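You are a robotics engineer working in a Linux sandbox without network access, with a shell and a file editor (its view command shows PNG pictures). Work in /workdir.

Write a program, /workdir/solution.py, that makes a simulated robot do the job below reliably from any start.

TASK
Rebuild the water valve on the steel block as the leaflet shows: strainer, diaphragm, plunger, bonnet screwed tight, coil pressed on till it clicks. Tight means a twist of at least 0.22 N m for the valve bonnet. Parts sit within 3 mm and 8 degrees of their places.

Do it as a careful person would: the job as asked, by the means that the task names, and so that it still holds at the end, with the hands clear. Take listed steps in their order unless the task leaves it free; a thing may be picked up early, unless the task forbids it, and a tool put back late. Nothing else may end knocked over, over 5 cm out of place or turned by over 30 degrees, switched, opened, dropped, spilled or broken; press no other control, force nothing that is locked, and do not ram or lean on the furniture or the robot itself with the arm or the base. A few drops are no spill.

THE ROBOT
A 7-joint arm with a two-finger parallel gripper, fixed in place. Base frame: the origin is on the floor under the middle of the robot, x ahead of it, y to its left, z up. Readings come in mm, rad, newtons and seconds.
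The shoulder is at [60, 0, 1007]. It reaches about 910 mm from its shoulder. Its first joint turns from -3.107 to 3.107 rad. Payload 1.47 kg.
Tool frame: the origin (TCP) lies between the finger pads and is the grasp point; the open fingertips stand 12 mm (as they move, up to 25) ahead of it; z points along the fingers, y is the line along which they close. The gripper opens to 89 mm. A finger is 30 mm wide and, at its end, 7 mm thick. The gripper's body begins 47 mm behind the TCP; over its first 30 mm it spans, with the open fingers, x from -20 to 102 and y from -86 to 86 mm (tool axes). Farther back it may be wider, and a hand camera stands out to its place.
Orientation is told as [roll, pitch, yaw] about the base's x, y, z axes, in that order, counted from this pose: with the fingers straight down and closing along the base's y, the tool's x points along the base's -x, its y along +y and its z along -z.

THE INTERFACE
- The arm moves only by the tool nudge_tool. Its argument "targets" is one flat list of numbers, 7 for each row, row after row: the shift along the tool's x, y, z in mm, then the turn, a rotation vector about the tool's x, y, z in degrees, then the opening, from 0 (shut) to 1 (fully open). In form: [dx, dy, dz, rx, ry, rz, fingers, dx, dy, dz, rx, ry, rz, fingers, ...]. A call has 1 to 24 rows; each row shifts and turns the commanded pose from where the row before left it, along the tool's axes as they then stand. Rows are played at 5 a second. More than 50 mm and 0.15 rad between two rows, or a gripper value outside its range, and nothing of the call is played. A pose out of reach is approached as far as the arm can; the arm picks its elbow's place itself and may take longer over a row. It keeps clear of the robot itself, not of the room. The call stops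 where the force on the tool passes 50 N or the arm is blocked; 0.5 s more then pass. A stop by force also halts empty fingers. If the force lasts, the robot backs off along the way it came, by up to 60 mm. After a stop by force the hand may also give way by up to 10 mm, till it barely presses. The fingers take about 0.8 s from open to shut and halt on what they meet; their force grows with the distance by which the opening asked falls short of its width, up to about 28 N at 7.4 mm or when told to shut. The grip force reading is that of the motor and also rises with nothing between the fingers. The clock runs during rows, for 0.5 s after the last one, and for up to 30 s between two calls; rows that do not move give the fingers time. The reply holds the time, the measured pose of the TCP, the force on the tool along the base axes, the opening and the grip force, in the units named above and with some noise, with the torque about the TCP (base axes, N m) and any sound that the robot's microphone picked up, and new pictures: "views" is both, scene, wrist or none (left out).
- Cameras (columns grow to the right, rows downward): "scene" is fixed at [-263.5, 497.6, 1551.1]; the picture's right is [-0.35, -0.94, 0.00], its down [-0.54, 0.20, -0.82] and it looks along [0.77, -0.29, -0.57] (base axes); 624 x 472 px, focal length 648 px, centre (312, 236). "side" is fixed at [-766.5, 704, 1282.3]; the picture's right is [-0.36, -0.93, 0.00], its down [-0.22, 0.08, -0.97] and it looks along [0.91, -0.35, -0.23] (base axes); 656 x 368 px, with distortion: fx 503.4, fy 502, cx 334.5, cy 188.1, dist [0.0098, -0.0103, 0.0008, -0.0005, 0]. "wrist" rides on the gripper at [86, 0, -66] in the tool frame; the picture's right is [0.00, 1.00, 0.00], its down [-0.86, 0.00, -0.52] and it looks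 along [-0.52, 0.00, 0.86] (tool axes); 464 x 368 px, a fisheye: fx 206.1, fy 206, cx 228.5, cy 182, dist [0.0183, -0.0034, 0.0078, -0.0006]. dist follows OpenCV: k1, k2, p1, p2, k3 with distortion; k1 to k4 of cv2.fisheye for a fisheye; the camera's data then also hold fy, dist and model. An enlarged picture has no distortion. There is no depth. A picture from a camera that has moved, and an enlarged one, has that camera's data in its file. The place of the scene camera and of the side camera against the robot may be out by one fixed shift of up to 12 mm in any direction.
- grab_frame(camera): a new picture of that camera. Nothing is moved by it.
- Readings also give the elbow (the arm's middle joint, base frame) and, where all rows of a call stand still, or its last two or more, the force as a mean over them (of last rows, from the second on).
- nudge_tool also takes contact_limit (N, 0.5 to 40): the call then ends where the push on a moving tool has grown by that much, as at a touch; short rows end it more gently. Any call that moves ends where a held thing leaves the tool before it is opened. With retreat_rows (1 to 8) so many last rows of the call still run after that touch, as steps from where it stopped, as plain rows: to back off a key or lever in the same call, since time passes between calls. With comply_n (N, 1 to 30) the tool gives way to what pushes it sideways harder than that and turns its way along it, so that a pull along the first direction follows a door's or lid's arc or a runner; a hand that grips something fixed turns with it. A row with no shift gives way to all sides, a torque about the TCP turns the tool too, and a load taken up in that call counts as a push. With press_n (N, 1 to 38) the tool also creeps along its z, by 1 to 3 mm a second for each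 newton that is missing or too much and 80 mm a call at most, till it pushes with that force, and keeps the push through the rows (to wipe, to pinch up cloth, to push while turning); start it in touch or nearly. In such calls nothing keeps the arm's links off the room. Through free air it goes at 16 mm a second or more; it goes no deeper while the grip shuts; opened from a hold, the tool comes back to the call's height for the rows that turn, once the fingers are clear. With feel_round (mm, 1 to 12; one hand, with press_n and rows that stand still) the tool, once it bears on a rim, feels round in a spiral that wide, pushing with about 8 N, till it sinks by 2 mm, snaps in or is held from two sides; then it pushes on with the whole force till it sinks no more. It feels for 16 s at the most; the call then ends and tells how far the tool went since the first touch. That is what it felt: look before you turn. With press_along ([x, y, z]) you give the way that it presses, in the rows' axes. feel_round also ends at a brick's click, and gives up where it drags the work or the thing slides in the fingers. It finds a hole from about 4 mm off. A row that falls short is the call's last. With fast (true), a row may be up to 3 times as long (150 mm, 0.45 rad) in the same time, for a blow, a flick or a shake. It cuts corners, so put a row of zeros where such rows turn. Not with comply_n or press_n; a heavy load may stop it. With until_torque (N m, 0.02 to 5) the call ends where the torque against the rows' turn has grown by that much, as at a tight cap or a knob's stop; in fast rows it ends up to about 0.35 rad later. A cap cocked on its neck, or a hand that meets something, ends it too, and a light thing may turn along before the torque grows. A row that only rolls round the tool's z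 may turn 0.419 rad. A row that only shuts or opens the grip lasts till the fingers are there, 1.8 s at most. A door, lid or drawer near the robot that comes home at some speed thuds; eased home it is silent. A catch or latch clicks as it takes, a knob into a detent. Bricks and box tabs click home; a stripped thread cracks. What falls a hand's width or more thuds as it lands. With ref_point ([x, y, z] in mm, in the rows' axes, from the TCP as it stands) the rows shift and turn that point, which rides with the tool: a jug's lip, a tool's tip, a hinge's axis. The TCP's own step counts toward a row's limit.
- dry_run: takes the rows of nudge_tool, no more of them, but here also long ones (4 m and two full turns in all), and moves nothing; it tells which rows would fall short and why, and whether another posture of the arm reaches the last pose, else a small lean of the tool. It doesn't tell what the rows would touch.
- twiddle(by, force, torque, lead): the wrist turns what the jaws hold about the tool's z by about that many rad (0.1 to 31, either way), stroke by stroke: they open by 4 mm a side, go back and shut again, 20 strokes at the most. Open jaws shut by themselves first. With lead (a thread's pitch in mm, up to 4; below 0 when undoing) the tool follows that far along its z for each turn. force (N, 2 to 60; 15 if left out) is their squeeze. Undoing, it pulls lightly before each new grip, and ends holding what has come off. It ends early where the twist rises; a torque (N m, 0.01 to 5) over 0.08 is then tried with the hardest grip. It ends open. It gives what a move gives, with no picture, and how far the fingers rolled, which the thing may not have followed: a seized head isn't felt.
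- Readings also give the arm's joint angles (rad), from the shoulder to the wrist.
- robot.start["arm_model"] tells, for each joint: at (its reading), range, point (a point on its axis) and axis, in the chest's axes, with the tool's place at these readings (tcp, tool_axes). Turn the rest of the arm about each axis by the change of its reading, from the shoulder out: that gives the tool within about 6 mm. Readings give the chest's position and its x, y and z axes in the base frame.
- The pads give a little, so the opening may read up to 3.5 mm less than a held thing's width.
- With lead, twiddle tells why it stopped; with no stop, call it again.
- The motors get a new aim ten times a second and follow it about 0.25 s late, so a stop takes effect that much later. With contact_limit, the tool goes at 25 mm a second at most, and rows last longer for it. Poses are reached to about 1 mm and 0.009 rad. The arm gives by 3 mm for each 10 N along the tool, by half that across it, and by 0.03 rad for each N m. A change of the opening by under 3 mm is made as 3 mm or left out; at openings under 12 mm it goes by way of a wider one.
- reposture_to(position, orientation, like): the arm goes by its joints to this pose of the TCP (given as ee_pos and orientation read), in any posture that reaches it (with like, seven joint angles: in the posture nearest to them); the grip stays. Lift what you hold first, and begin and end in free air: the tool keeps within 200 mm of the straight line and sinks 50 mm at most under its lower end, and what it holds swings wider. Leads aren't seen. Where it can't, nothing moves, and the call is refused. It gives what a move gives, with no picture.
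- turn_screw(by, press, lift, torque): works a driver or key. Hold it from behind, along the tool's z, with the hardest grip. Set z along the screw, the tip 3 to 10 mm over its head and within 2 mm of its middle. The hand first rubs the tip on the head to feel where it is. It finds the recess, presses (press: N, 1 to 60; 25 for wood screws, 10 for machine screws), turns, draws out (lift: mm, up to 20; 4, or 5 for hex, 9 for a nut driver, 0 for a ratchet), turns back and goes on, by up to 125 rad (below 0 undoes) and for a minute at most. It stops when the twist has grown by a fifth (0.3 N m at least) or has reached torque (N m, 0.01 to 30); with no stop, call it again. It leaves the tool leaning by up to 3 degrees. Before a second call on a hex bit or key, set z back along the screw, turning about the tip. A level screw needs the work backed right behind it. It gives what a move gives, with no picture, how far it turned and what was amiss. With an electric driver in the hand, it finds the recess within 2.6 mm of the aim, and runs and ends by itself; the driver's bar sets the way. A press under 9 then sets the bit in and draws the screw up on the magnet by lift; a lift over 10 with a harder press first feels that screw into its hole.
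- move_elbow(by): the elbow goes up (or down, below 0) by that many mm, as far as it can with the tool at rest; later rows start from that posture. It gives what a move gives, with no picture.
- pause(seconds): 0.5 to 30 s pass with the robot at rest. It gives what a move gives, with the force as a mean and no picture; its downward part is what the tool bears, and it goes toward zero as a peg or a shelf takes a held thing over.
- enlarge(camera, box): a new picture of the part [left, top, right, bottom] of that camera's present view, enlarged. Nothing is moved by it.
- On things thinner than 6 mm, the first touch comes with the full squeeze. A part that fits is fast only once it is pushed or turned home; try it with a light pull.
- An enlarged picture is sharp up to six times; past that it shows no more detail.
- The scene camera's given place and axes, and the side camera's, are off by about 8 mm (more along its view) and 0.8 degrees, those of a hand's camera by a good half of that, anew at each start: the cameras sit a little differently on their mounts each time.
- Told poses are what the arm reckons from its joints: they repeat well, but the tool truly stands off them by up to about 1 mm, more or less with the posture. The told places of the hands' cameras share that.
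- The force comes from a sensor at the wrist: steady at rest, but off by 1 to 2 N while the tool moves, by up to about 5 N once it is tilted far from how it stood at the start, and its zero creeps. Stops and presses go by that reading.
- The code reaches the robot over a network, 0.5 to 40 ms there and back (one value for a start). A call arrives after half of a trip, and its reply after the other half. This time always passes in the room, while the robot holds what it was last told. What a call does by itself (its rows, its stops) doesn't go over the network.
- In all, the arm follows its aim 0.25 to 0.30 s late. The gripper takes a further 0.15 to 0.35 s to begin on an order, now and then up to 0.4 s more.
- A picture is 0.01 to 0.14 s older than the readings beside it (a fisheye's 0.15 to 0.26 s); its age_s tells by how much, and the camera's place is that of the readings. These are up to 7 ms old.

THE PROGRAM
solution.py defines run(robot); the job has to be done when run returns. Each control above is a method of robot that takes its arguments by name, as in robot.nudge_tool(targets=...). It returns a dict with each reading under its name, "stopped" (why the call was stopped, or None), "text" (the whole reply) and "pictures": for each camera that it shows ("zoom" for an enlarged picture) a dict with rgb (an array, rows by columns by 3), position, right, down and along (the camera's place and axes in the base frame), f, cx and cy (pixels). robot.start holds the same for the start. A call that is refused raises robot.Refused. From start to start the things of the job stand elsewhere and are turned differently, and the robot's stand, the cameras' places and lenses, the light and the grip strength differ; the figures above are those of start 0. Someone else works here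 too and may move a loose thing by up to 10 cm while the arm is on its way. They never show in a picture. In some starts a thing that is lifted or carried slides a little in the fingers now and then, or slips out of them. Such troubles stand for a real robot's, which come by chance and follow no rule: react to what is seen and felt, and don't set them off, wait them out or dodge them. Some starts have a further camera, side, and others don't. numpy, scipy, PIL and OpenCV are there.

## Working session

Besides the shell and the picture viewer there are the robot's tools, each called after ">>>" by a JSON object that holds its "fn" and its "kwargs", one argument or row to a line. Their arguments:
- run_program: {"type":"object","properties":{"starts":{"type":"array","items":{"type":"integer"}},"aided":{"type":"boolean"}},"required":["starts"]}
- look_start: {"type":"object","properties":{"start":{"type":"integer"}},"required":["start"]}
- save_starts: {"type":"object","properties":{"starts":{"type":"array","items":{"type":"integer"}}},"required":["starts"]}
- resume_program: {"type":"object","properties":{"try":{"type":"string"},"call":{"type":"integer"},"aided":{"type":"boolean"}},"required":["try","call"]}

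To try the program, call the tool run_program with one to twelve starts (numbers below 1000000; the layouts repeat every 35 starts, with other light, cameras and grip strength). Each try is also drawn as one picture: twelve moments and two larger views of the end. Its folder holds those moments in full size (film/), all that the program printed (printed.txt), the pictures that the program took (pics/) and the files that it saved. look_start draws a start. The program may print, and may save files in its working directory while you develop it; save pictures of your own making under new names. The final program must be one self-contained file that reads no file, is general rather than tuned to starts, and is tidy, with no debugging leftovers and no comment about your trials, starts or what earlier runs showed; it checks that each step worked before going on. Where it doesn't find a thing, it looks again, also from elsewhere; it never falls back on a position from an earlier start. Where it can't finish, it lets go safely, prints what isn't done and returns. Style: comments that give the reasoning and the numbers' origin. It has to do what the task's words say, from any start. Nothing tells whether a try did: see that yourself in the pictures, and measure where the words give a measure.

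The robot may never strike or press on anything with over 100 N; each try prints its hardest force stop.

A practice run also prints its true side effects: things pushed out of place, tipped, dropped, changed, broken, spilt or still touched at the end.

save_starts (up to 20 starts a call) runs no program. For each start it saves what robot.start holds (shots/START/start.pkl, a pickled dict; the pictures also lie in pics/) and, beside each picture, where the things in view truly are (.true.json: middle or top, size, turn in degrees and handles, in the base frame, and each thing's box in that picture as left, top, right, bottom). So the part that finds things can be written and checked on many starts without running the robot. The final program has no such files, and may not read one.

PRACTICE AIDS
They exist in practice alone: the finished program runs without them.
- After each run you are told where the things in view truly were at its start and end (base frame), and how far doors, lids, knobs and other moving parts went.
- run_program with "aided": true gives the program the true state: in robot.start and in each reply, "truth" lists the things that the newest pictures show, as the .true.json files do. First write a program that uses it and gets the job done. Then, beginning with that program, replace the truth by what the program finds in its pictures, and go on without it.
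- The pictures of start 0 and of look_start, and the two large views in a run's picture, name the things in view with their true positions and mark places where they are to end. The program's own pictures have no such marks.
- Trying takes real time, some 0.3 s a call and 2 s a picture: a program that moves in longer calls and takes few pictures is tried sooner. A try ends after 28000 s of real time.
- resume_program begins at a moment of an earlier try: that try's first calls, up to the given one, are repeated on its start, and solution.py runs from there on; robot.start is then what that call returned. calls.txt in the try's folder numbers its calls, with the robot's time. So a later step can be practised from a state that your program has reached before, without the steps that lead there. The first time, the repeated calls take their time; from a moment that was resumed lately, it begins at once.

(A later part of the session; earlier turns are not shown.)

```bash
cd /workdir && cat src/5_*.py
```

```text
# ---------------------------------------------------------------- the bench

OVERVIEW = 335.0  # TCP over the table at which the fingertips clear a standing A3 leaflet
SURE = 0.55  # share of its edges that must show for a thing to count as found: chance gives up to a third
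SEEN = 0.42  # the share for a thing that is partly hidden, or whose shiny walls drown its edges


class Bench:
    """What stands where, how it is found, and how the hand gets about without touching it."""

    def __init__(self, robot):
        self.robot, self.arm = robot, Arm(robot)
        self.body, self.board, self.parts = valve_body(), parts_board(), valve_parts()
        self.table = self.leaflet = self.clutter = self.lost_at = None
        self.fitted, self.valve_lost = [], False  # the parts that sit in the valve; whether it has gone
        # The part in the fingers, and its pose in the tool's frame: now, and when it was gripped or last slid.
        self.held = self.in_hand = self.as_gripped = self.held_width = self.taken_from = None

    # Getting about

    def things(self, *but):
        everything = [self.body, self.board, self.leaflet, *self.parts]
        return [thing for thing in everything if thing and thing.pose is not None and thing not in but]

    def screens(self, *but):
        """The things that may hide another's edges, and whose places are known well enough to say where."""
        return self.things(self.board, self.leaflet, *but)

    def distance(self, points, *but):
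        """From each point to the nearest thing; what is held does not count."""
        gaps = [points[..., 2] - self.table] + [thing.distance(points) for thing in self.things(self.held, *but)]
        if self.clutter is not None:
            gaps.append(self.clutter.query(points, distance_upper_bound=150)[0] - 25)
        return np.min(gaps, axis=0)

    def clearance(self, poses, opening, *but, load=np.zeros((0, 3))):
        """The hand's least distance from everything at each pose, with a load given in the tool's frame."""
        skin = np.vstack([hand_skin(opening), load])
        return self.distance(np.array([carry(pose, skin) for pose in poses]), *but).min(1)

    def links_clear(self, places):
        """Forearm and wrist are 70 mm thick at most, counted from the line through their joints."""
        forearm = places[3] + np.linspace(0, 1, 8)[:, None] * (places[5] - places[3])
        return self.distance(forearm).min() > 70 and self.distance(places[6:]).min() > 50

    def reachable(self, pose, planned=False):
        """Whether the arm can hold a pose, whichever way the wrist rolls there.

        By the time a planned pose is needed the elbow will have moved, so it must leave some to spare.
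        """
        further = shift(*5 * planned * unit(pose[:3, 3] - self.arm.joints.shoulder))
        solved = self.arm.joints.solve(self.arm.angles, further @ pose)
        if solved is None or not self.links_clear(solved[1]):
            return False
        return self.arm.joints.allowed(np.r_[solved[0][:6], wrap(solved[0][6])], 0.4 * planned)

    def drawn_in(self, pose):
        """The pose, brought nearer to the robot as far as it must be to be reached."""
        inward = unit((self.arm.joints.shoulder - pose[:3, 3]) * (1, 1, 0))
        for mm in range(0, 200, 15):
            if self.arm.joints.solve(self.arm.angles, shift(*inward * mm) @ pose):
                return shift(*inward * (mm + 10 * (mm > 0))) @ pose
        return pose

    def passable(self, poses):
        angles, joints = self.arm.angles, self.arm.joints
        free = False  # the arm may start close to a joint's end, but must not go back there
        for pose in poses:
            solved = joints.solve(angles, pose)
            if solved is None or not self.links_clear(solved[1]) or free and not joints.allowed(solved[0]):
                return False
            angles, free = solved[0], joints.allowed(solved[0])
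        return free

    def load(self):
        return carry(self.in_hand, self.held.skin) if self.held else np.zeros((0, 3))

    def headroom(self, pose):
        """How far the hand and its load are above the tallest of the things that may be pushed into their way."""
        tops = [self.table + part.height + BOARD_FLOOR for part in self.parts if part is not self.held]
        tops += [carry(part.pose, part.skin)[:, 2].max() for part in self.fitted]
        return carry(pose, np.vstack([hand_skin(self.arm.width), self.load()]))[:, 2].min() - max(tops)

    def route(self, goal, opening):
        """The legs of the lowest clear way to the goal (up, across, down), or None. Low, as a part may drop."""
        start, load = self.arm.aim, self.load()
        here, there = self.clearance([start, goal], opening, load=load)
        if there < 2 or not self.reachable(goal):
            return None
        margin, rooms = min(15, here - 1, there - 1), (self.headroom(start), self.headroom(goal))
        levels = [5, 20, max(*rooms, 35), 70, 130, OVERVIEW - 95]
        if norm((goal - start)[:2, 3]) < 20 and norm(rotvec(inv(start) @ goal)) < 0.4:
            levels.insert(0, min(rooms))  # a small correction needs no climb
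        for level in levels:
            raised = [self.drawn_in(shift(z=level - room) @ pose) if level > room + 0.5 else pose
                      for pose, room in zip((start, goal), rooms)]
            stops = [start, *raised, goal]
            for long_way in False, True:
                legs = [between(stops[i], stops[i + 1], long_way=long_way and i == 1) for i in range(3)]
                fine = [between(stops[i], stops[i + 1], 12, 0.1, long_way and i == 1) for i in range(3)]
                if self.passable(sum(legs, [])):
                    if self.clearance(sum(fine, []), opening, load=load).min() > margin:
                        return legs
                    break
        return None

    def travel(self, goal):
        """Goes to the goal. Returns False, unmoved, if there is no clear way."""
        arm, legs = self.arm, self.route(goal, self.arm.width)
        if legs is None:
            return False
        for leg in legs:
            step = inv(arm.aim) @ leg[-1]
            # Going down among things, it feels its way. A big turn would upset the force's reading.
            if self.headroom(leg[-1]) < min(30, self.headroom(arm.aim) - 1) and norm(rotvec(step)) < 0.4:
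                if arm.feel(*leg, force=8, step=5):
                    raise Upset("the hand met something on its way down")
                arm.move(leg[-1:])
            elif norm(step[:3, 3]) > 0.1 or norm(rotvec(step)) > 0.001:
                arm.move(leg)
        if self.headroom(goal) > 0 and not self.held:
            arm.raise_elbow()
        return True

    def viewpoint(self, point, distance, roll, lean=0.0, aside=0.0):
        """A tool pose that shows the point clear of the fingers.

        roll is about the last joint's angle. The tool leans so as to point away from the robot,
        which gains reach, or aside of that way.
        """
        outward = heading(point - self.arm.joints.shoulder)
        tilt = carry(turn(z=outward + aside), np.array([0, -lean, 0]))
        pose = tool_pose((0, 0, 0), outward - np.pi - roll, tilt)
        # The picture is free from 20 degrees behind the tool's z to the fingers at 40: aim at the middle.
        seen = CAMERA_AT + distance * np.array([-np.sin(10 * DEG), 0, np.cos(10 * DEG)])
        return self.drawn_in(shift(*point - carry(pose, seen)) @ pose)

    def go_look(self, point, distance, roll, lean=0.0):
        """Goes to a viewpoint. Returns False, unmoved, if there is no clear way."""
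        asides = (0, 1, -1) if lean else (0,)
        return any(self.travel(self.viewpoint(point, distance, roll, lean, aside)) for aside in asides)

    def rolls(self):
        """Rolls of the wrist to look with: the present one first, then ever more different ones."""
        now = np.clip(self.arm.angles[6], -2.5, 2.5)
        return [now] + sorted(np.linspace(-2.4, 2.4, 5), key=lambda roll: abs(abs(roll - now) - 1.8))

    # Finding the board, the block and the leaflet

    def locate_board(self):
        """From the start's pictures, else from a sweep of the hand round the robot."""
        arm, pictures = self.arm, self.robot.start["pictures"]
        views = [View(pictures[name]) for name in ("wrist", "scene", "side") if name in pictures]
        shoulder = arm.joints.shoulder
        first = heading(arm.tool[:3, 3] - shoulder)
        height = max(arm.tool[2, 3], shoulder[2]) + 90
        for swing in 0, 0.5, 1.0, 0.4, -0.2, -0.7, -1.2, None:
            for view in views:
                self.board.pose = find_board(view)
                if self.board.pose is not None and norm(self.board.pose[:3, 3] - shoulder) < 1000:
                    self.table = self.board.pose[2, 3]
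                    return
            if swing is not None:
                arm.move(between(arm.aim, shift(z=height - arm.aim[2, 3]) @ arm.aim))
                place = np.r_[carry(turn(z=first + swing), np.array([420, 0, 0]))[:2] + shoulder[:2], height]
                roll = np.clip(arm.angles[6], -1.8, 1.8)
                arm.move(between(arm.aim, tool_pose(place, first + swing - np.pi - roll)))
                views = [arm.look(), View(self.robot.grab_frame(camera="scene")["pictures"]["scene"])]
        raise GiveUp("the parts board is nowhere to be seen")

    def overview(self, point):
        """Two stereo pairs, facing opposite ways, from high over the point."""
        arm, pairs = self.arm, []
        rise = self.table + OVERVIEW - arm.aim[2, 3]
        if rise > 0 and self.leaflet is None:
            arm.move(between(arm.aim, self.drawn_in(shift(z=rise) @ arm.aim)))
        for roll in sorted((-np.pi / 2, np.pi / 2), key=lambda r: abs(r - arm.angles[6])):
            pose = self.viewpoint(np.r_[point[:2], self.table], 400, roll)
            if self.travel(self.drawn_in(shift(z=self.table + OVERVIEW - pose[2, 3]) @ pose)):
                first = arm.look()
                inward = unit((arm.joints.shoulder - arm.aim[:3, 3]) * (1, 1, 0))
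                arm.move(between(arm.aim, shift(*35 * inward) @ arm.aim))
                pairs.append((first, arm.look()))
        return pairs

    def map_obstacles(self, pairs):
        """Whatever stands taller than the valve's own things is to be kept clear of."""
        points = np.vstack([np.zeros((0, 3))] + [stereo_points(*pair) for pair in pairs])
        points = points[(points[:, 2] > self.table + 20) & (points[:, 2] < self.table + OVERVIEW - 60)]
        for thing in self.body, self.board:
            if thing.pose is not None:
                aside = norm((points - thing.pose[:3, 3])[:, :2], axis=1)
                points = points[(thing.distance(points) > 25) & (aside > 90)]
        self.leaflet = leaning_sheet(points, self.table, self.board.pose[:3, 3])
        points = points[points[:, 2] > self.table + 75]
        if self.leaflet:
            points = points[self.leaflet.distance(points) > 15]
        if len(points):  # a lone point is a mismatch
            points = points[cKDTree(points).query_ball_point(points, 25, return_length=True) > 4]
        self.clutter = cKDTree(points) if len(points) else None

    def lookouts(self, point):
        """Overviews from over the point, and then from further round it."""
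        for offset in (0, 0), (0, 200), (150, 0), (0, -200), (-150, 0):
            yield self.overview(point[:2] + offset)

    def find_body(self, views):
        """Searches the table for the steel block and checks the best finds from above. Returns its pose or None."""
        stances, found = [turn(z=yaw) for yaw in circle(48)[:24]], []
        for view in views:
            cells = np.r_[view.eye[:2], self.table] + grid(490, 140)
            cells = cells[view.inside(view.project(cells), 20)]
            cells = cells[norm(cells - self.arm.joints.shoulder, axis=1) < 950]
            for _, guess in search(view, self.body, stances, cells, 70, 7)[:3]:
                for flip in 0, np.pi:  # the block alone looks the same both ways round
                    found.append(fit([view], self.body, guess @ turn(z=flip), [8, 8, 12, .01, .01, .08], 8))
        for guess, _ in sorted(found, key=lambda entry: -entry[1])[:4]:
            height = self.arm.tool[2, 3] + 66 - guess[2, 3]
            if self.go_look(guess[:3, 3], height, self.rolls()[0]):
                view = self.arm.zoom(guess[:3, 3], 130)
                pose, share = max((self.refit_body(view, guess @ turn(z=flip)) for flip in (0, np.pi)),
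                                  key=lambda entry: entry[1])
                if share > SURE:
                    return shift(*pose[:3, 3]) @ turn(z=heading(pose[:3, 0]))
        return None

    def refit_body(self, view, guess):
        """The body's pose in one view, from a guess that may be some 20 mm out."""
        stances = [pose_of((0, 0, dz), guess[:3, :3]) @ turn(z=yaw) for dz in (-12, 0, 12) for yaw in (-.04, 0, .04)]
        others = self.screens(self.body, *self.fitted)
        for _, guess in search(view, self.body, stances, [guess[:3, 3]], 27, 3, others):
            return fit([view], self.body, guess, [8, 8, 8, .012, .012, .05], 4, others)
        return guess, 0.0

    def calibrate(self):
        """Finds how the camera really sits on the hand: the block must be in one place from all sides.

        Rolling the wrist shows the camera's place across the tool, leaning it the place along it.
        """
        arm, body, matches = self.arm, self.body, []
        middle = carry(body.pose, np.array([-10, 0, 40]))
        side = np.sign(arm.angles[6]) or 1
        for roll, lean, distance in ((2.3, 0, 210), (1.5, 28, 170), (0.5, 0, 160), (-0.5, 28, 170),
                                     (-1.4, 14, 200), (-2.3, 0, 165)):
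            if self.go_look(middle, distance, side * roll, lean * DEG):
                view = arm.zoom(middle, 80)
                pose, share = self.refit_body(view, body.pose)
                if share < SEEN:
                    raise Upset("the valve is not where it was")
                matches.append(Match(view, body, pose, 1.5))
        if len(matches) < 4:
            raise Upset("there are too few clear views of the valve")

        def misses(values):
            return [match.misses(body.pose @ nudged(values[:6]), nudged(values[6:])) for match in matches]

        # The block lies flat on the table; the mount is good to some 8 mm and half a degree.
        doubt, values = np.array([20, 20, 20, 1e-4, 1e-4, .05, 8, 8, 8, .015, .015, .015]), np.zeros(12)
        for noise in 40, 10, 3, 2:
            values = adjust(lambda v: np.concatenate(misses(v)), doubt, values, noise)
        # The arm's own error leaves up to 1 mm between the views; twice that means that the block was moved.
        if any(np.percentile(np.abs(px), 75) > 2 * m.view.scale(middle) for px, m in zip(misses(values), matches)):
            raise Upset("the views of the valve do not agree")
        body.pose = body.pose @ nudged(values[:6])
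        arm.mend[:] = arm.mend @ nudged(values[6:])
        self.table = self.board.pose[2, 3] = body.pose[2, 3]

    def get_bearings(self):
        self.arm.set_opening(FULL_OPENING)
        self.arm.raise_elbow()
        if self.board.pose is None:
            self.locate_board()
        pairs, self.body.pose = [], None
        for fresh in self.lookouts(self.board.pose[:3, 3]):
            pairs += fresh
            for first, _ in fresh:  # seen from straight above, the board tells the table's height better
                pose = find_board(first)
                if pose is not None and norm(pose[:2, 3] - self.board.pose[:2, 3]) < 150:
                    self.board.pose, self.table = pose, pose[2, 3]
            self.map_obstacles(pairs)
            self.body.pose = self.find_body([first for first, _ in fresh])
            if self.body.pose is not None:
                self.calibrate()
                return self.map_obstacles(pairs)
        raise GiveUp("the valve on its steel block is nowhere to be seen")
```

```bash
cd /workdir && cat src/6_*.py
```

```text
# ---------------------------------------------------------------- finding the parts

SEAT_DOUBT = [2, 2, 2, .06, .06, .1]  # how far a part that was put in may be off its seat, along and round x, y, z


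def level_frame(pose):
    """The frame of a lying part: z along its axis, y level, x downward."""
    y = unit(np.cross(UP, pose[:3, 2]))
    return pose_of(pose[:3, 3], np.c_[np.cross(y, pose[:3, 2]), y, pose[:3, 2]])


def is_lying(pose):
    return abs(pose[2, 2]) < 0.8


class Finder(Bench):
    """Finds and measures the parts: loose, in the fingers, and in the valve."""

    def loose(self):
        return [part for part in self.parts if part not in self.fitted and part is not self.held]

    def ground(self, point):
        """The height of what lies under a point: the board's floor, the valve's foot, the block or the table."""
        for thing, slab in (self.board, 0), (self.body, 1), (self.body, 0):
            box, (x, y, _) = thing.solids[slab], carry(inv(thing.pose), point)
            if box.low[0] < x < box.high[0] and box.low[1] < y < box.high[1]:
                return self.table + box.high[2]
        return self.table

    def fit_resting(self, view, part, guess, reach):
        """Fits a part that keeps its stance and its height: that fixes its distance from one camera."""
        others = self.screens(part, self.body)
        if is_lying(guess):
            return fit([view], part, guess, [.5, 3, 3, .15, .04, .3], reach, others, level_frame(guess))
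        return fit([view], part, guess, [3, 3, .3, .015, .015, .1], reach, others)

    def turn_key(self, view, part, pose, others):
        """The pose turned about the part's axis to where its tab or terminal, faint as it is, shows best."""
        turned = [pose @ spin for spin in part.spins(2)]
        return max(turned, key=lambda guess: evidence(view, part.key, guess, others, miss=0.5))

    def close_up(self, part, pose):
        return self.arm.zoom(part.middle(pose), part.size + 16)

    def measure(self, part, guess, view=None):
        """A close look at a loose part within 8 mm of the guess. Returns its pose and share."""
        view, middle = view or self.close_up(part, guess), part.middle(guess)
        others = self.screens(part, self.body)
        yaws = (-.2, -.1, 0, .1, .2) if is_lying(guess) else (0,)
        stances = [turn(z=yaw) @ shift(*-middle) @ guess @ spin for yaw in yaws for spin in part.spins(20)]
        tries = [self.fit_resting(view, part, pose, 1.5)
                 for _, pose in [(0, guess)] + search(view, part, stances, [middle], 8, 1, others)]
        pose, share = max(tries, key=lambda entry: entry[1])
        if part.repeat:
            tries = [self.fit_resting(view, part, self.turn_key(view, part, way, others), 1.0)
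                     for way in [pose] + [part.end_for_end(pose)] * part.alike]
            pose, share = max(tries, key=lambda entry: evidence(view, part, entry[0], others, miss=1))
        if share < SURE:  # a part that fell may be propped on something
            propped, better = fit([view], part, pose, [2, 2, 2, .15, .15, .15], 2.5, others, shift(*middle))
            pose, share = (propped, better) if better > SURE + 0.05 else (pose, share)
        return pose, share

    def check_stance(self, part, views, poses):
        """Height and lean were taken for granted in each view's pose. Two views together tell them."""
        middle = crossing([view.eye for view in views], [part.middle(pose) for pose in poses])
        guess = shift(*middle - part.middle(poses[-1])) @ poses[-1]
        others = self.screens(part, self.body)
        pose, share = fit(views, part, guess, [2, 2, 2, .1, .1, .1], 1.5, others, shift(*middle))
        # The two views are good to about 0.7 mm and 1.5 degrees; it takes three times that to count.
        rise, lean = part.middle(pose)[2] - part.middle(poses[-1])[2], norm(pose[:3, 2] - poses[-1][:3, 2])
        if share > SEEN and (abs(rise) > 2.1 or lean > 4.5 * DEG):
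            part.pose = pose
            raise Upset(f"the {part.name} does not rest as it seemed to")

    def cells_for(self, part, view, centre):
        """The squares of ground, 35 mm wide, on which the view may show the part."""
        cells = np.r_[centre[:2], self.table] + grid(175, 35)
        cells = cells[view.inside(view.project(cells)) & (norm(cells - self.arm.joints.shoulder, axis=1) < 900)]
        if part.colour:
            side = int(45 * view.scale(centre))
            amount = cv2.boxFilter(view.colour(part.colour).astype(np.float32), -1, (side, side))
            u, v = np.clip(view.project(cells + 15 * UP), 0, view.size - 1).astype(int).T
            cells = cells[amount[v, u] > 0.005]
        return [np.r_[cell[:2], height] for cell in cells
                for height in {self.ground(cell + corner) for corner in grid(35, 35)}]

    def leads(self, part, tip, view, cells, wide):
        """Where a view may show the part in one stance, each as (worth, pose)."""
        others, wood = self.screens(part), wide.colour("wood")
        step = 2.5 if part.size < 25 else 3.5
        for score, pose in search(view, part, part.stances(tip), cells, 17.5, step, others)[:12]:
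            skin = carry(pose, part.skin)
            grounded = abs(skin[:, 2].min() - self.ground(part.middle(pose))) < 2
            u, v = np.clip(wide.project(skin), 0, wide.size - 1).astype(int).T
            wooden = wood[v, u].mean() > 0.6  # the board's empty socket has rings like the plunger's
            if grounded and not wooden and all(other.distance(skin).min() > -3 for other in others):
                pose, share = self.fit_resting(view, part, pose, 2.5)
                yield score + share - part.doubt_at(pose), pose

    def hunt(self, part, wide, centre, tiled=False):
        """Searches a wide view for a part in every stance, and checks the best leads close up.

        Tiled, it searches up to nine enlarged pieces of that view, which is slower but shows three times as much.
        """
        cells = np.reshape(self.cells_for(part, wide, centre), (-1, 3))
        tiles = np.round((cells - centre)[:, :2] / 140) * tiled
        groups = [cells[(tiles == tile).all(1)] for tile in np.unique(tiles, axis=0)]
        views = [self.arm.zoom(group.mean(0), 70 + part.size) if tiled else wide for group in groups]
        best, most = None, SEEN
        for tip in (0, *part.tips):
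            leads = [lead for view, group in zip(views, groups) for lead in self.leads(part, tip, view, group, wide)]
            checked = []
            for worth, pose in sorted(leads, key=lambda entry: -entry[0]):
                if worth > 0.6 and len(checked) < 3 and all(norm(pose[:3, 3] - place) > 6 for place in checked):
                    checked.append(pose[:3, 3])
                    pose, share = self.measure(part, pose)
                    if share - part.doubt_at(pose) > most:
                        best, most = pose, share - part.doubt_at(pose)
                    if most > 0.65:  # no chance match of edges is that good
                        return best
        return best

    def review(self, view, centre):
        """Checks every loose part that is in plain view, and hunts for the missing ones."""
        for part in self.loose():
            if part.pose is not None and view.inside(view.project(part.middle()), 20):
                shown = view.traced(part, part.pose, self.screens(part))[0]
                if len(shown) > 0.6 * len(part.outline(part.pose, view.eye)):
                    pose, share = self.fit_resting(view, part, part.pose, 1.5)
                    if share < SURE:
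                        pose, share = self.measure(part, part.pose)
                    part.pose = pose if share > SEEN else None
        # The plunger's rings would match the bigger parts too, so those are ruled out first.
        for part in sorted(self.loose(), key=lambda part: (not part.colour, -part.size)):
            if part.pose is None:
                part.pose = self.hunt(part, view, centre)

    def track_board(self, view):
        """The outline gives its place, the socket which way round it lies. If that is hidden, as it was."""
        def worth(pose):
            share = fit([view], self.board, pose, [3, 3, .1, 0, 0, 0], 3, self.screens())[1]
            return share + 0.1 * pose[:3, 0] @ self.board.pose[:3, 0]

        board = find_board(view, self.table)
        if board is not None:
            self.board.pose = max(board, board @ turn(z=np.pi), key=worth)

    def survey(self, part):
        """Looks from more and more places till the part is found."""
        board, body = self.board.pose[:3, 3], self.body.pose[:3, 3]
        last = board if part.pose is None and self.lost_at is None else self.lost_at
        last = np.r_[(part.middle() if part.pose is not None else last)[:2], self.table]
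        first = board if norm(last - board) < 130 else last
        wider = [(board + body) / 2 + carry(turn(z=angle), np.array([240, 0, 0])) for angle in circle(6)]
        for count, centre in enumerate([first, first, board, body, (board + body) / 2, *wider]):
            if any(self.go_look(centre, 280, roll) for roll in self.rolls()[count % 2:]):
                view = self.arm.zoom(centre, 185)
                self.track_board(view)
                self.review(view, centre)
                if part.pose is None:
                    part.pose = self.hunt(part, view, centre, tiled=True)
            if part.pose is not None and (count or all(other.pose is not None for other in self.loose())):
                return
        raise Upset(f"the {part.name} is nowhere to be seen")

    def track_body(self, radius=80):
        """Measures the valve afresh in this posture of the arm, whose own small errors then cancel."""
        view, others = self.arm.zoom(self.body.pose[:3, 3] + 30 * UP, radius), self.screens(self.body)
        pose, share = fit([view], self.body, self.body.pose, [1.5, 1.5, .3, 0, 0, .01], 2.5, others)
        if share < SURE:
            moved, better = self.refit_body(view, self.body.pose)
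            if better > share + 0.1:
                # Sliding it along the line of sight onto the table takes out what one view cannot tell.
                ray = moved[:3, 3] - view.eye
                moved = shift(*ray * (self.table - moved[2, 3]) / ray[2]) @ moved
                pose, share = fit([view], self.body, moved, [1.5, 1.5, .3, .005, .005, .01], 2.5, others)
        if share < SEEN:
            self.valve_lost = True
            raise Upset("the valve is not where it was")
        self.move_body(pose)

    def refind_body(self):
        for fresh in self.lookouts(self.body.pose[:3, 3]):
            pose = self.find_body([first for first, _ in fresh])
            if pose is not None:
                self.valve_lost = False
                self.move_body(pose)
                return self.track_body(130)
        raise GiveUp("the valve on its steel block is nowhere to be seen")

    def move_body(self, pose):
        """The block stays flat on the table, and what is fitted goes with it."""
        pose = shift(*pose[:2, 3], self.table) @ turn(z=heading(pose[:3, 0]))
        for part in self.fitted:
            part.pose = pose @ inv(self.body.pose) @ part.pose
        self.body.pose = pose

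    def holding(self):
        """Whether the grip is still the one that was taken; a soft part creeps by a few tenths."""
        return not self.arm.dropped and abs(self.arm.width - self.held_width) < 2

    def see_in_hand(self):
        """Measures how the held part sits between the pads.

        One camera tells little along its line of sight. So the part is taken to be as it was gripped,
        unless its picture has clearly changed as it would by sliding down the pads and swinging about y.
        """
        arm, part = self.arm, self.held
        guess = arm.tool @ self.as_gripped
        view = self.close_up(part, guess)
        across = unit(np.cross(arm.tool[:3, 1], -UP))
        down = np.cross(across, arm.tool[:3, 1])
        pads = pose_of(carry(arm.tool, (fingertip(arm.width) - 8) * UP), np.c_[across, arm.tool[:3, 1], down])
        others, spin = self.screens(part, self.body), 0.05 if part.repeat > np.pi else 0.01
        pose, share = fit([view], part, guess, [.6, 1, .3, .008, .012, spin], 1.5, others, pads)
        plane = np.array([0.15 * across, down, pads[:3, 1]])  # 2 mm up to 18 mm down, and 1.5 mm across
        for swings, doubt in ([0], .012), (range(-28, 29, 4), .05):  # the simpler change first
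            stances = [turn(*pads[:3, 1] * swing * DEG) @ shift(*-pads[:3, 3]) @ guess for swing in swings]
            for _, slid in search(view, part, stances, [pads[:3, 3] + 8 * down], 10.5, 1, others, plane):
                slid, better = fit([view], part, slid, [.4, 1, 2, .008, doubt, spin], 1.5, others, pads)
                change = view.project(carry(slid, part.skin)) - view.project(carry(pose, part.skin))
                if better > share + 0.08 and norm(change, axis=1).mean() > view.scale(pads[:3, 3]):
                    pose, share, self.as_gripped = slid, better, inv(arm.tool) @ slid
        if share < 0.3 or not self.holding():
            raise Upset(f"the {part.name} is not as it was in the fingers")
        part.pose, self.in_hand = pose, inv(arm.tool) @ pose

    def fit_seated(self, views, part, home):
        """The pose and share of a part that is at home, or up to 8 mm above it, or turned, or upside down."""
        others = self.screens(part)
        guesses = [shift(z=rise) @ home for rise in (0, 3, 7)] + [part.end_for_end(home)] * part.alike
        tries = [fit(views, part, guess, SEAT_DOUBT, 2.5, others) for guess in guesses]
        pose, share = max(tries, key=lambda entry: entry[1])
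        if part.repeat:
            turned, better = fit(views, part, self.turn_key(views[0], part, pose, others), SEAT_DOUBT, 2.5, others)
            pose, share = (turned, better) if better > share else (pose, share)
        return pose, share

    def seated(self, part, seat, turn_limit):
        """Whether the part is at this pose in the body's frame, judged from two sides.

        If it is found near there, its pose is kept either way.
        """
        arm, views = self.arm, []
        part.pose = self.body.pose @ seat
        middle = part.middle()
        # One view from above and a slanting one. It takes some 28 degrees between them to tell the height.
        for distance, lean in (170, 0), (150, 30 * DEG):
            poses = [self.viewpoint(middle, distance, roll, lean, aside)
                     for roll in self.rolls() for aside in ((0, 1, -1) if lean else (0,))]
            for view in views:
                poses.sort(key=lambda pose: max(unit(carry(pose, CAMERA_AT) - middle) @ unit(view.eye - middle),
                                                np.cos(28 * DEG)))
            if not any(self.travel(pose) for pose in poses):
                raise Upset(f"there is no clear view of the {part.name}")
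            before = self.body.pose
            self.track_body(95)
            for view in views:  # the earlier view keeps its place against the valve
                view.told = self.body.pose @ inv(before) @ view.told
            views.append(arm.zoom(part.middle(self.body.pose @ seat), part.size + 12))
        home = self.body.pose @ seat
        pose, share = self.fit_seated(views, part, home)
        part.pose, self.lost_at = pose if share > SEEN else None, home[:3, 3]
        off = inv(home) @ pose
        x, y, z = part.middle(off) - part.middle(np.eye(4))
        turned = part.repeat and abs(wrap(heading(off[:3, 0]), part.repeat)) > turn_limit
        # Two thirds of the task's 3 mm and 8 degrees; the rest is left for the error of measuring.
        return share > SEEN and np.hypot(x, y) < 2 and -3 < z < 2 and tilt_of(off) < 5.3 * DEG and not turned
```

```bash
cd /workdir && cat src/7_*.py
```

```text
# ---------------------------------------------------------------- handling

LEANS = np.array([0, 9, -9, 16, -16, 24, -24]) * DEG  # of the hand against a part's axis, to gain reach
STEEPEST = 62 * DEG  # a hand tilted further over the table would touch it with the box on its back
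HOVER = 7.0  # between a carried part and what it is to meet


def top_grip(part, spin, lean):
    """The tool's pose in the part's frame. Leaning lowers one end of the pads, so they hold higher up."""
    width, height, ahead = part.grip
    axes = turn(z=spin) @ pose_of((0, 0, 0), FINGERS_DOWN) @ turn(y=lean)
    return shift(z=height + 12 * np.tan(abs(lean))) @ axes @ shift(-ahead, 0, -fingertip(width))


def stand_off(part, in_hand):
    """How far the hand draws back from a grip to have the part 12 mm past its fingertips, in full view."""
    return fingertip(0) + 12 - carry(in_hand, part.skin)[:, 2].min()


def last_stretch(pose):
    """Poses along the last 30 mm of the way into a grip."""
    return [pose @ shift(z=-back) for back in (0, 15, 30)]


def stands(part):
    return tilt_of(part.pose) < 35 * DEG


def grip_spins(part):
    """The tab is held by its flats, the coil clear of its terminal, a round part any way."""
    if part.repeat == np.pi:
        return circle(2)
    if part.repeat:
        return np.array([-90, -70, -110, 90, 70, 110]) * DEG
    return circle(18)


class Hands(Finder):
    """Takes parts up and puts them down."""

    def approach(self, part, pose):
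        """Goes to the stand-off of a grip, looking on the way. Returns the part's pose as seen from there."""
        arm, near, known = self.arm, self.standing_off(part, pose), [(other, other.pose) for other in self.loose()]
        middle, views, poses = part.middle(), [], []
        # Things may have been moved meanwhile. So the first look is from high up, the camera over the part.
        for stop in near @ shift(-70, 0, -50), near:
            if not self.travel(stop):
                if stop is near:
                    raise Upset(f"there is no clear way to the {part.name}")
                continue
            views.append(self.close_up(part, part.pose))
            found, share = self.measure(part, part.pose, views[-1])
            poses.append(found)
            if share < SEEN - 0.07:
                part.mirages.append(middle)
                self.lost_at, part.pose = middle, None
                raise Upset(f"the {part.name} is not where it was")
            if stop is not near:
                self.review(arm.zoom(middle, 120), middle)
                for other, before in known:  # one that was not found again is at least kept clear of
                    other.pose = before if other.pose is None or other is part else other.pose
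        if len(views) == 2:
            self.check_stance(part, views, poses)
        return poses[-1]

    def take(self, part, pose, width, opening):
        """Grips the part with the tool at this pose, corrected by a last look from just above."""
        arm = self.arm
        arm.set_opening(opening)
        found = self.approach(part, pose)
        # The fingers follow the part's axis, and its turn about it only where they hold it by its key.
        change = wrap(heading(found[:3, 2]) - heading(part.pose[:3, 2])) if is_lying(found) else 0.0
        if part.repeat and not is_lying(found):
            change = wrap(heading(found[:3, 0]) - heading(part.pose[:3, 0]), part.repeat)
        pose = shift(*part.middle(found)[:2]) @ turn(z=change) @ shift(*-part.middle()[:2]) @ pose
        part.pose = found
        if abs(change) > 20 * DEG or self.clearance(last_stretch(pose), opening, part).min() < 0.3:
            raise Upset(f"the {part.name} or its neighbour has moved")
        above = pose @ shift(z=-0.8 * norm(pose[:3, 3] - arm.aim[:3, 3]))
        if arm.feel(arm.corrected(above), arm.corrected(pose), force=5, step=3):
            if norm(arm.tool[:3, 3] - pose[:3, 3]) > 2.5:
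                raise Upset(f"the fingers met something beside the {part.name}")
            arm.move([shift(z=1) @ arm.aim])  # that was the ground, a little higher than it looked
        self.shut_on(part, width)
        in_hand = inv(arm.tool) @ found
        # The pads have squared it up and centred it.
        axis, middle = in_hand[:3, 2], part.middle(in_hand)
        squaring = turn(*np.cross(axis, (0, -axis[1], 0)) * (abs(axis[1]) < 0.3))
        in_hand = shift(*middle) @ squaring @ shift(*-middle) @ in_hand
        in_hand = shift(y=-midway(carry(in_hand, part.skin)[:, 1])) @ in_hand
        if part.soft:  # it flattens along the tool's y, so its own y is taken to lie that way
            in_hand = in_hand @ turn(z=heading(in_hand[1, :2]) - np.pi / 2)
            part.squeeze = arm.width / width
        self.held, self.in_hand, self.as_gripped = part, in_hand, in_hand
        self.held_width, self.taken_from, arm.dropped = arm.width, part.middle(), False
        self.lift()

    def shut_on(self, part, width):
        """The full grip: in a lighter one, a part that touches a rim swings round unfelt."""
        self.arm.set_opening(0)
        # The pads' give hides up to 3.5 mm of the width. A coil caught by its terminal may roll on to its wall.
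        least = 0.35 * width if part.soft else min(width, part.grip[0]) - 4.5
        if not max(least, EMPTY) < self.arm.width < width + 2:
            raise Upset(f"the fingers did not get the {part.name}")

    def opening_for(self, part, pose, width):
        """Up to 9 mm of room a side, less where a neighbour is nearer than that."""
        way = last_stretch(pose)
        return max((width + 2 * room for room in (9, 6, 4)),
                   key=lambda opening: min(self.clearance(way, opening, part).min(), (opening - width) / 2 + 3))

    def standing_off(self, part, pose):
        return pose @ shift(z=-stand_off(part, inv(pose) @ part.pose))

    def lift(self):
        """Straight up till the held part is clear of the ground, or of the valve if it was in it."""
        arm, part = self.arm, self.held
        base = carry(arm.tool @ self.in_hand, part.skin)[:, 2].min()
        in_valve = norm((part.middle(arm.tool @ self.in_hand) - (self.body.pose @ part.seat)[:3, 3])[:2]) < 25
        rise = self.table + part.mouth + HOVER - base if in_valve else self.table + BOARD_RIM + 12 - base
        if rise > 0:
            arm.move(between(arm.aim, shift(z=rise) @ arm.aim, 8))

    def let_go(self, room=6.0):
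        """Opens the fingers by so much a side and draws them back past the part."""
        arm, part = self.arm, self.held
        part.pose, width = arm.tool @ self.in_hand, arm.width / part.squeeze
        self.held, part.squeeze = None, 1.0
        arm.set_opening(width + 2 * room + 1)
        arm.back_off(stand_off(part, self.in_hand))

    def let_go_by_feel(self):
        """For a hold that is not known: straight down on to whatever lies below."""
        arm, part = self.arm, self.held
        if arm.width > EMPTY:
            arm.feel(shift(z=self.table + 20 - arm.aim[2, 3]) @ arm.aim, force=4)
        self.held, self.lost_at, part.pose, part.squeeze = None, arm.tool[:3, 3], None, 1.0

    def placings(self, part, in_hand, planned=False):
        """The spins of the part at its seat for which the hand is in reach and clear, least roll first."""
        home, rise = self.body.pose @ part.seat, shift(z=part.mouth + HOVER - part.seat[2, 3])
        spins = np.arange(0, 2 * np.pi - 0.01, part.repeat or 20 * DEG)
        poses = [(spin, home @ turn(z=spin) @ inv(in_hand)) for spin in spins]
        for spin, pose in sorted(poses, key=lambda entry: norm(rotvec(inv(self.arm.aim) @ entry[1]))):
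            gaps = self.clearance([pose, rise @ pose], part.grip[0] + 13, part)
            stops = rise @ pose, pose, pose @ shift(z=-min(stand_off(part, in_hand), 30))
            if gaps[0] > 0.5 and gaps[1] > 5 and all(self.reachable(stop, planned) for stop in stops):
                yield spin

    def usable(self, part, grips, planned=False):
        """Those of the grips, each a (tool pose, width), that are clear and in reach."""
        for pose, width in grips:
            if self.clearance(last_stretch(pose), width + 8, part).min() > 0.8 and self.reachable(pose, planned):
                yield pose, width

    def grab(self, part, grips):
        """Takes the part by the first of the grips that the hand can get to. Returns whether there was one."""
        for pose, width in self.usable(part, grips):
            opening = self.opening_for(part, pose, width)
            if self.route(self.standing_off(part, pose), opening):
                self.take(part, pose, width, opening)
                return True
        return False

    def top_grips(self, part):
        """The grips of an upright part: the roomiest, least leaning and nearest first."""
        width, options = part.grip[0], []
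        upright = shift(*part.pose[:3, 3]) @ turn(z=heading(part.pose[:3, 0]))
        upright = part.pose if tilt_of(part.pose) > 4 * DEG else upright
        for lean, (rank, spin) in product(LEANS, enumerate(grip_spins(part))):
            pose = upright @ top_grip(part, spin, lean)
            gap = self.clearance(last_stretch(pose), width + 10, part).min()
            detour = 0.5 * rank if part.repeat else 0.3 * norm(rotvec(inv(self.arm.aim) @ pose))
            if gap > 1:
                options.append((min(gap, 8) - abs(lean) / DEG / 3 - detour, pose))
        return [(pose, width) for _, pose in sorted(options, key=lambda entry: -entry[0])]

    def fitting_grips(self, part):
        """The grips from above with which the part can also be brought into its seat."""
        for pose, width in self.top_grips(part):
            if self.reachable(pose) and any(True for _ in self.placings(part, inv(pose) @ part.pose, planned=True)):
                yield pose, width

    def side_grips(self, part):
        """The grips from which a toppled part can be set upright, or an upside-down one on its side.

        The fingers close across the axis, and lean over the part's top end: what they lean now,
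        they need not tilt later. The camera is on that side, so that tilting takes it up, not down.
        """
        tip, ground = tilt_of(part.pose), self.ground(part.middle())
        bearings, goal = ([heading(part.pose[:3, 2])], 0) if is_lying(part.pose) else (circle(8), part.tips[0] * DEG)
        skin, options = carry(part.pose, part.skin), []
        for (narrowest, low, high), bearing, lean in product(part.waists, bearings, np.arange(0, 45, 5) * DEG):
            left = max(0, tip - lean - STEEPEST)  # the lean with which it would be set down
            if left > goal + part.rights:
                continue
            waist = carry(part.pose, np.linspace(low, high, 20)[:, None] * UP)
            axes = turn(z=bearing) @ turn(y=lean) @ turn(z=np.pi) @ pose_of((0, 0, 0), FINGERS_DOWN)
            # A terminal that sticks out to the side is gripped too.
            across = (skin - waist[0])[(low <= part.skin[:, 2]) & (part.skin[:, 2] <= high)] @ axes[:3, 1]
            width = np.ptp(across)
            fingers = np.vstack([box.surface(3.0) for box in finger_boxes(width + 3)[::5]])
            upright = turn(z=bearing) @ turn(y=left - tip) @ turn(z=-bearing)
            base = carry(upright, skin)[:, 2].min()
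            # It is better to let go of a part that is near its rest, sits low and is held by its round wall.
            drawback = abs(left - goal) / DEG / 3 + (carry(upright, part.middle())[2] - base + width - narrowest) / 2
            for along in range(-24, 25, 2):
                pose = shift(*waist.mean(0)) @ axes @ shift(along, midway(across), 10 - fingertip(width))
                pose = pose @ shift(z=min(0, carry(pose, fingers)[:, 2].min() - ground - 1.5) / np.cos(lean))
                x, _, z = carry(inv(pose), waist).T
                held = np.mean((np.abs(x) < PAD_HALF - 1) & (z < fingertip(width) - 1.5)) * (high - low)
                spare = carry(upright @ pose, fingers)[:, 2].min() - base
                if held > 2.5 and spare > 1.5 and part.distance(carry(pose, fingers)).min() > 1:
                    options.append((min(held, 16) + min(spare, 4) - drawback, pose, width))
        return [(pose, width) for _, pose, width in sorted(options, key=lambda entry: -entry[0])]

    def any_grips(self, part):
        """Grips that are only good for moving a part: a lying one by its waist or, if it lies level, its ends."""
        if not is_lying(part.pose):
            yield from self.top_grips(part) if part.pose[2, 2] > 0 else self.side_grips(part)
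            return
        holds = [(width, (low + high) / 2, 0) for width, low, high in part.waists]
        holds += [(part.height, part.height / 2, np.pi / 2)] * int(abs(part.pose[2, 2]) < 0.1)
        for along, lean, (width, at, spin), flip in product((0, 12, -12), LEANS, holds, circle(2)):
            pose = tool_pose(carry(part.pose, at * UP), heading(part.pose[:3, 2]) + spin + flip) @ turn(y=lean)
            pose = pose @ shift(along, 0, 3 - fingertip(width))  # the tips reach 3 mm past the axis
            if part.distance(carry(pose, hand_skin(width + 4))).min() > 1:
                yield pose, width

    def fetch(self, part):
        """Ends with the part in the fingers, ready for its seat. It is stood up and given room as needed."""
        for _ in range(5):
            if stands(part):
                if self.grab(part, self.fitting_grips(part)):
                    return
                self.make_room(part)
            elif self.grab(part, self.side_grips(part)):
                self.see_in_hand()
                self.put_down(self.upright_holds(), self.free_spots(self.taken_from))
            else:
                self.make_room(part)
            self.survey(part)
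        raise Upset(f"the {part.name} does not come to stand where it can be taken")

    def make_room(self, part):
        """Moves a cramped part to an open place as it is, or else a neighbour that hems it in."""
        gaps = {other: norm(other.middle() - part.middle()) for other in self.loose() if other.pose is not None}
        for other in sorted(gaps, key=gaps.get):
            if gaps[other] < 90 and self.grab(other, self.any_grips(other)):
                self.see_in_hand()
                return self.put_down([pose_of((0, 0, 0), self.arm.aim[:3, :3])], self.free_spots())
        raise Upset(f"there is no room to take the {part.name}")

    def free_spots(self, first=None):
        """The most open places on the board, after the one given unless that is at the valve."""
        spots = [first] if first is not None and self.body.distance(first) > 15 else []
        floor = grid(70, 10)
        floor = carry(self.board.pose, floor[np.abs(floor[:, 1]) < 40] + (BOARD_FLOOR + 10) * UP)
        room = [thing.distance(floor) for thing in self.things(self.held, self.board)]
        room = np.min(room + [self.board.solids[-1].distance(carry(inv(self.board.pose), floor))], axis=0)
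        for spot in floor[np.argsort(-np.minimum(room, 45) + 0.1 * norm(floor - floor.mean(0), axis=1))]:
            if len(spots) < 8 and all(norm((spot - other)[:2]) > 25 for other in spots):
                spots.append(spot)
        return spots

    def upright_holds(self):
        """Attitudes of the hand that hold the part as upright as it can tilt, and then less so."""
        # The tilt that would right it. The other way, the camera allows 30 degrees only.
        slant = max(wrap(np.arctan2(self.in_hand[0, 2], -self.in_hand[2, 2]) - 1) + 1, -30 * DEG)
        limits = STEEPEST, STEEPEST - 5 * DEG, STEEPEST - 12 * DEG, 0
        return [pose_of((0, 0, 0), FINGERS_DOWN) @ turn(y=np.clip(slant, -most, most)) for most in limits]

    def settled(self, part, pose):
        """How the part comes to rest if it is let go at this pose on the ground."""
        if tilt_of(pose) > 2 * part.rights:
            return pose
        middle, rocking = part.middle(pose), turn(*unit(np.cross(pose[:3, 2], UP)) * tilt_of(pose))
        return shift(*middle[:2], self.ground(middle)) @ part.resting(rocking @ pose)

    def handy(self, pose):
        """Whether the held part, let go with the tool at this pose, could be taken on towards its seat."""
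        part = self.held
        part.pose = self.settled(part, pose @ self.in_hand)
        grips = self.fitting_grips(part) if stands(part) else self.side_grips(part)
        return any(self.usable(part, grips, planned=True))

    def set_downs(self, attitude, spots):
        """The tool poses that set the held part on the ground with room to let go: roomy and near ones first."""
        arm, part, options = self.arm, self.held, []
        opening = arm.width / part.squeeze + 13
        for (rank, spot), yaw in product(enumerate(spots), circle(12)):
            resting = shift(*spot[:2], self.ground(spot)) @ part.resting(turn(z=yaw) @ attitude @ self.in_hand)
            way = [resting @ inv(self.in_hand) @ shift(z=-back) for back in (0, 30, 60)]
            swept = np.vstack([carry(resting, part.skin)] + [carry(pose, hand_skin(opening)) for pose in way])
            if self.distance(swept + 10 * UP).min() > 6 and self.clearance(way[:1], opening)[0] > 0.8:
                if all(self.reachable(pose) for pose in way[::2]):
                    room = min([25] + [other.distance(swept).min() for other in self.screens(part)])
                    options.append((norm(rotvec(inv(arm.aim) @ way[0])) + 0.3 * rank - room / 6, way[0]))
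        return [pose for _, pose in sorted(options, key=lambda entry: entry[0])]

    def put_down(self, attitudes, spots):
        """Sets the held part down and lets go, with the first attitude that has room, turned any way."""
        arm, part = self.arm, self.held
        for attitude in attitudes:
            poses = self.set_downs(attitude, spots)
            for pose in chain(filter(self.handy, poses[:40]), poses):
                if self.travel(shift(z=20) @ pose):
                    arm.feel(*[arm.corrected(shift(z=z) @ pose) for z in (6, -4)], force=3, step=1.5)
                    self.let_go()
                    self.lost_at, part.pose = part.middle(), self.settled(part, part.pose)
                    return
        raise Upset(f"there is no room to put the {part.name} down")
```

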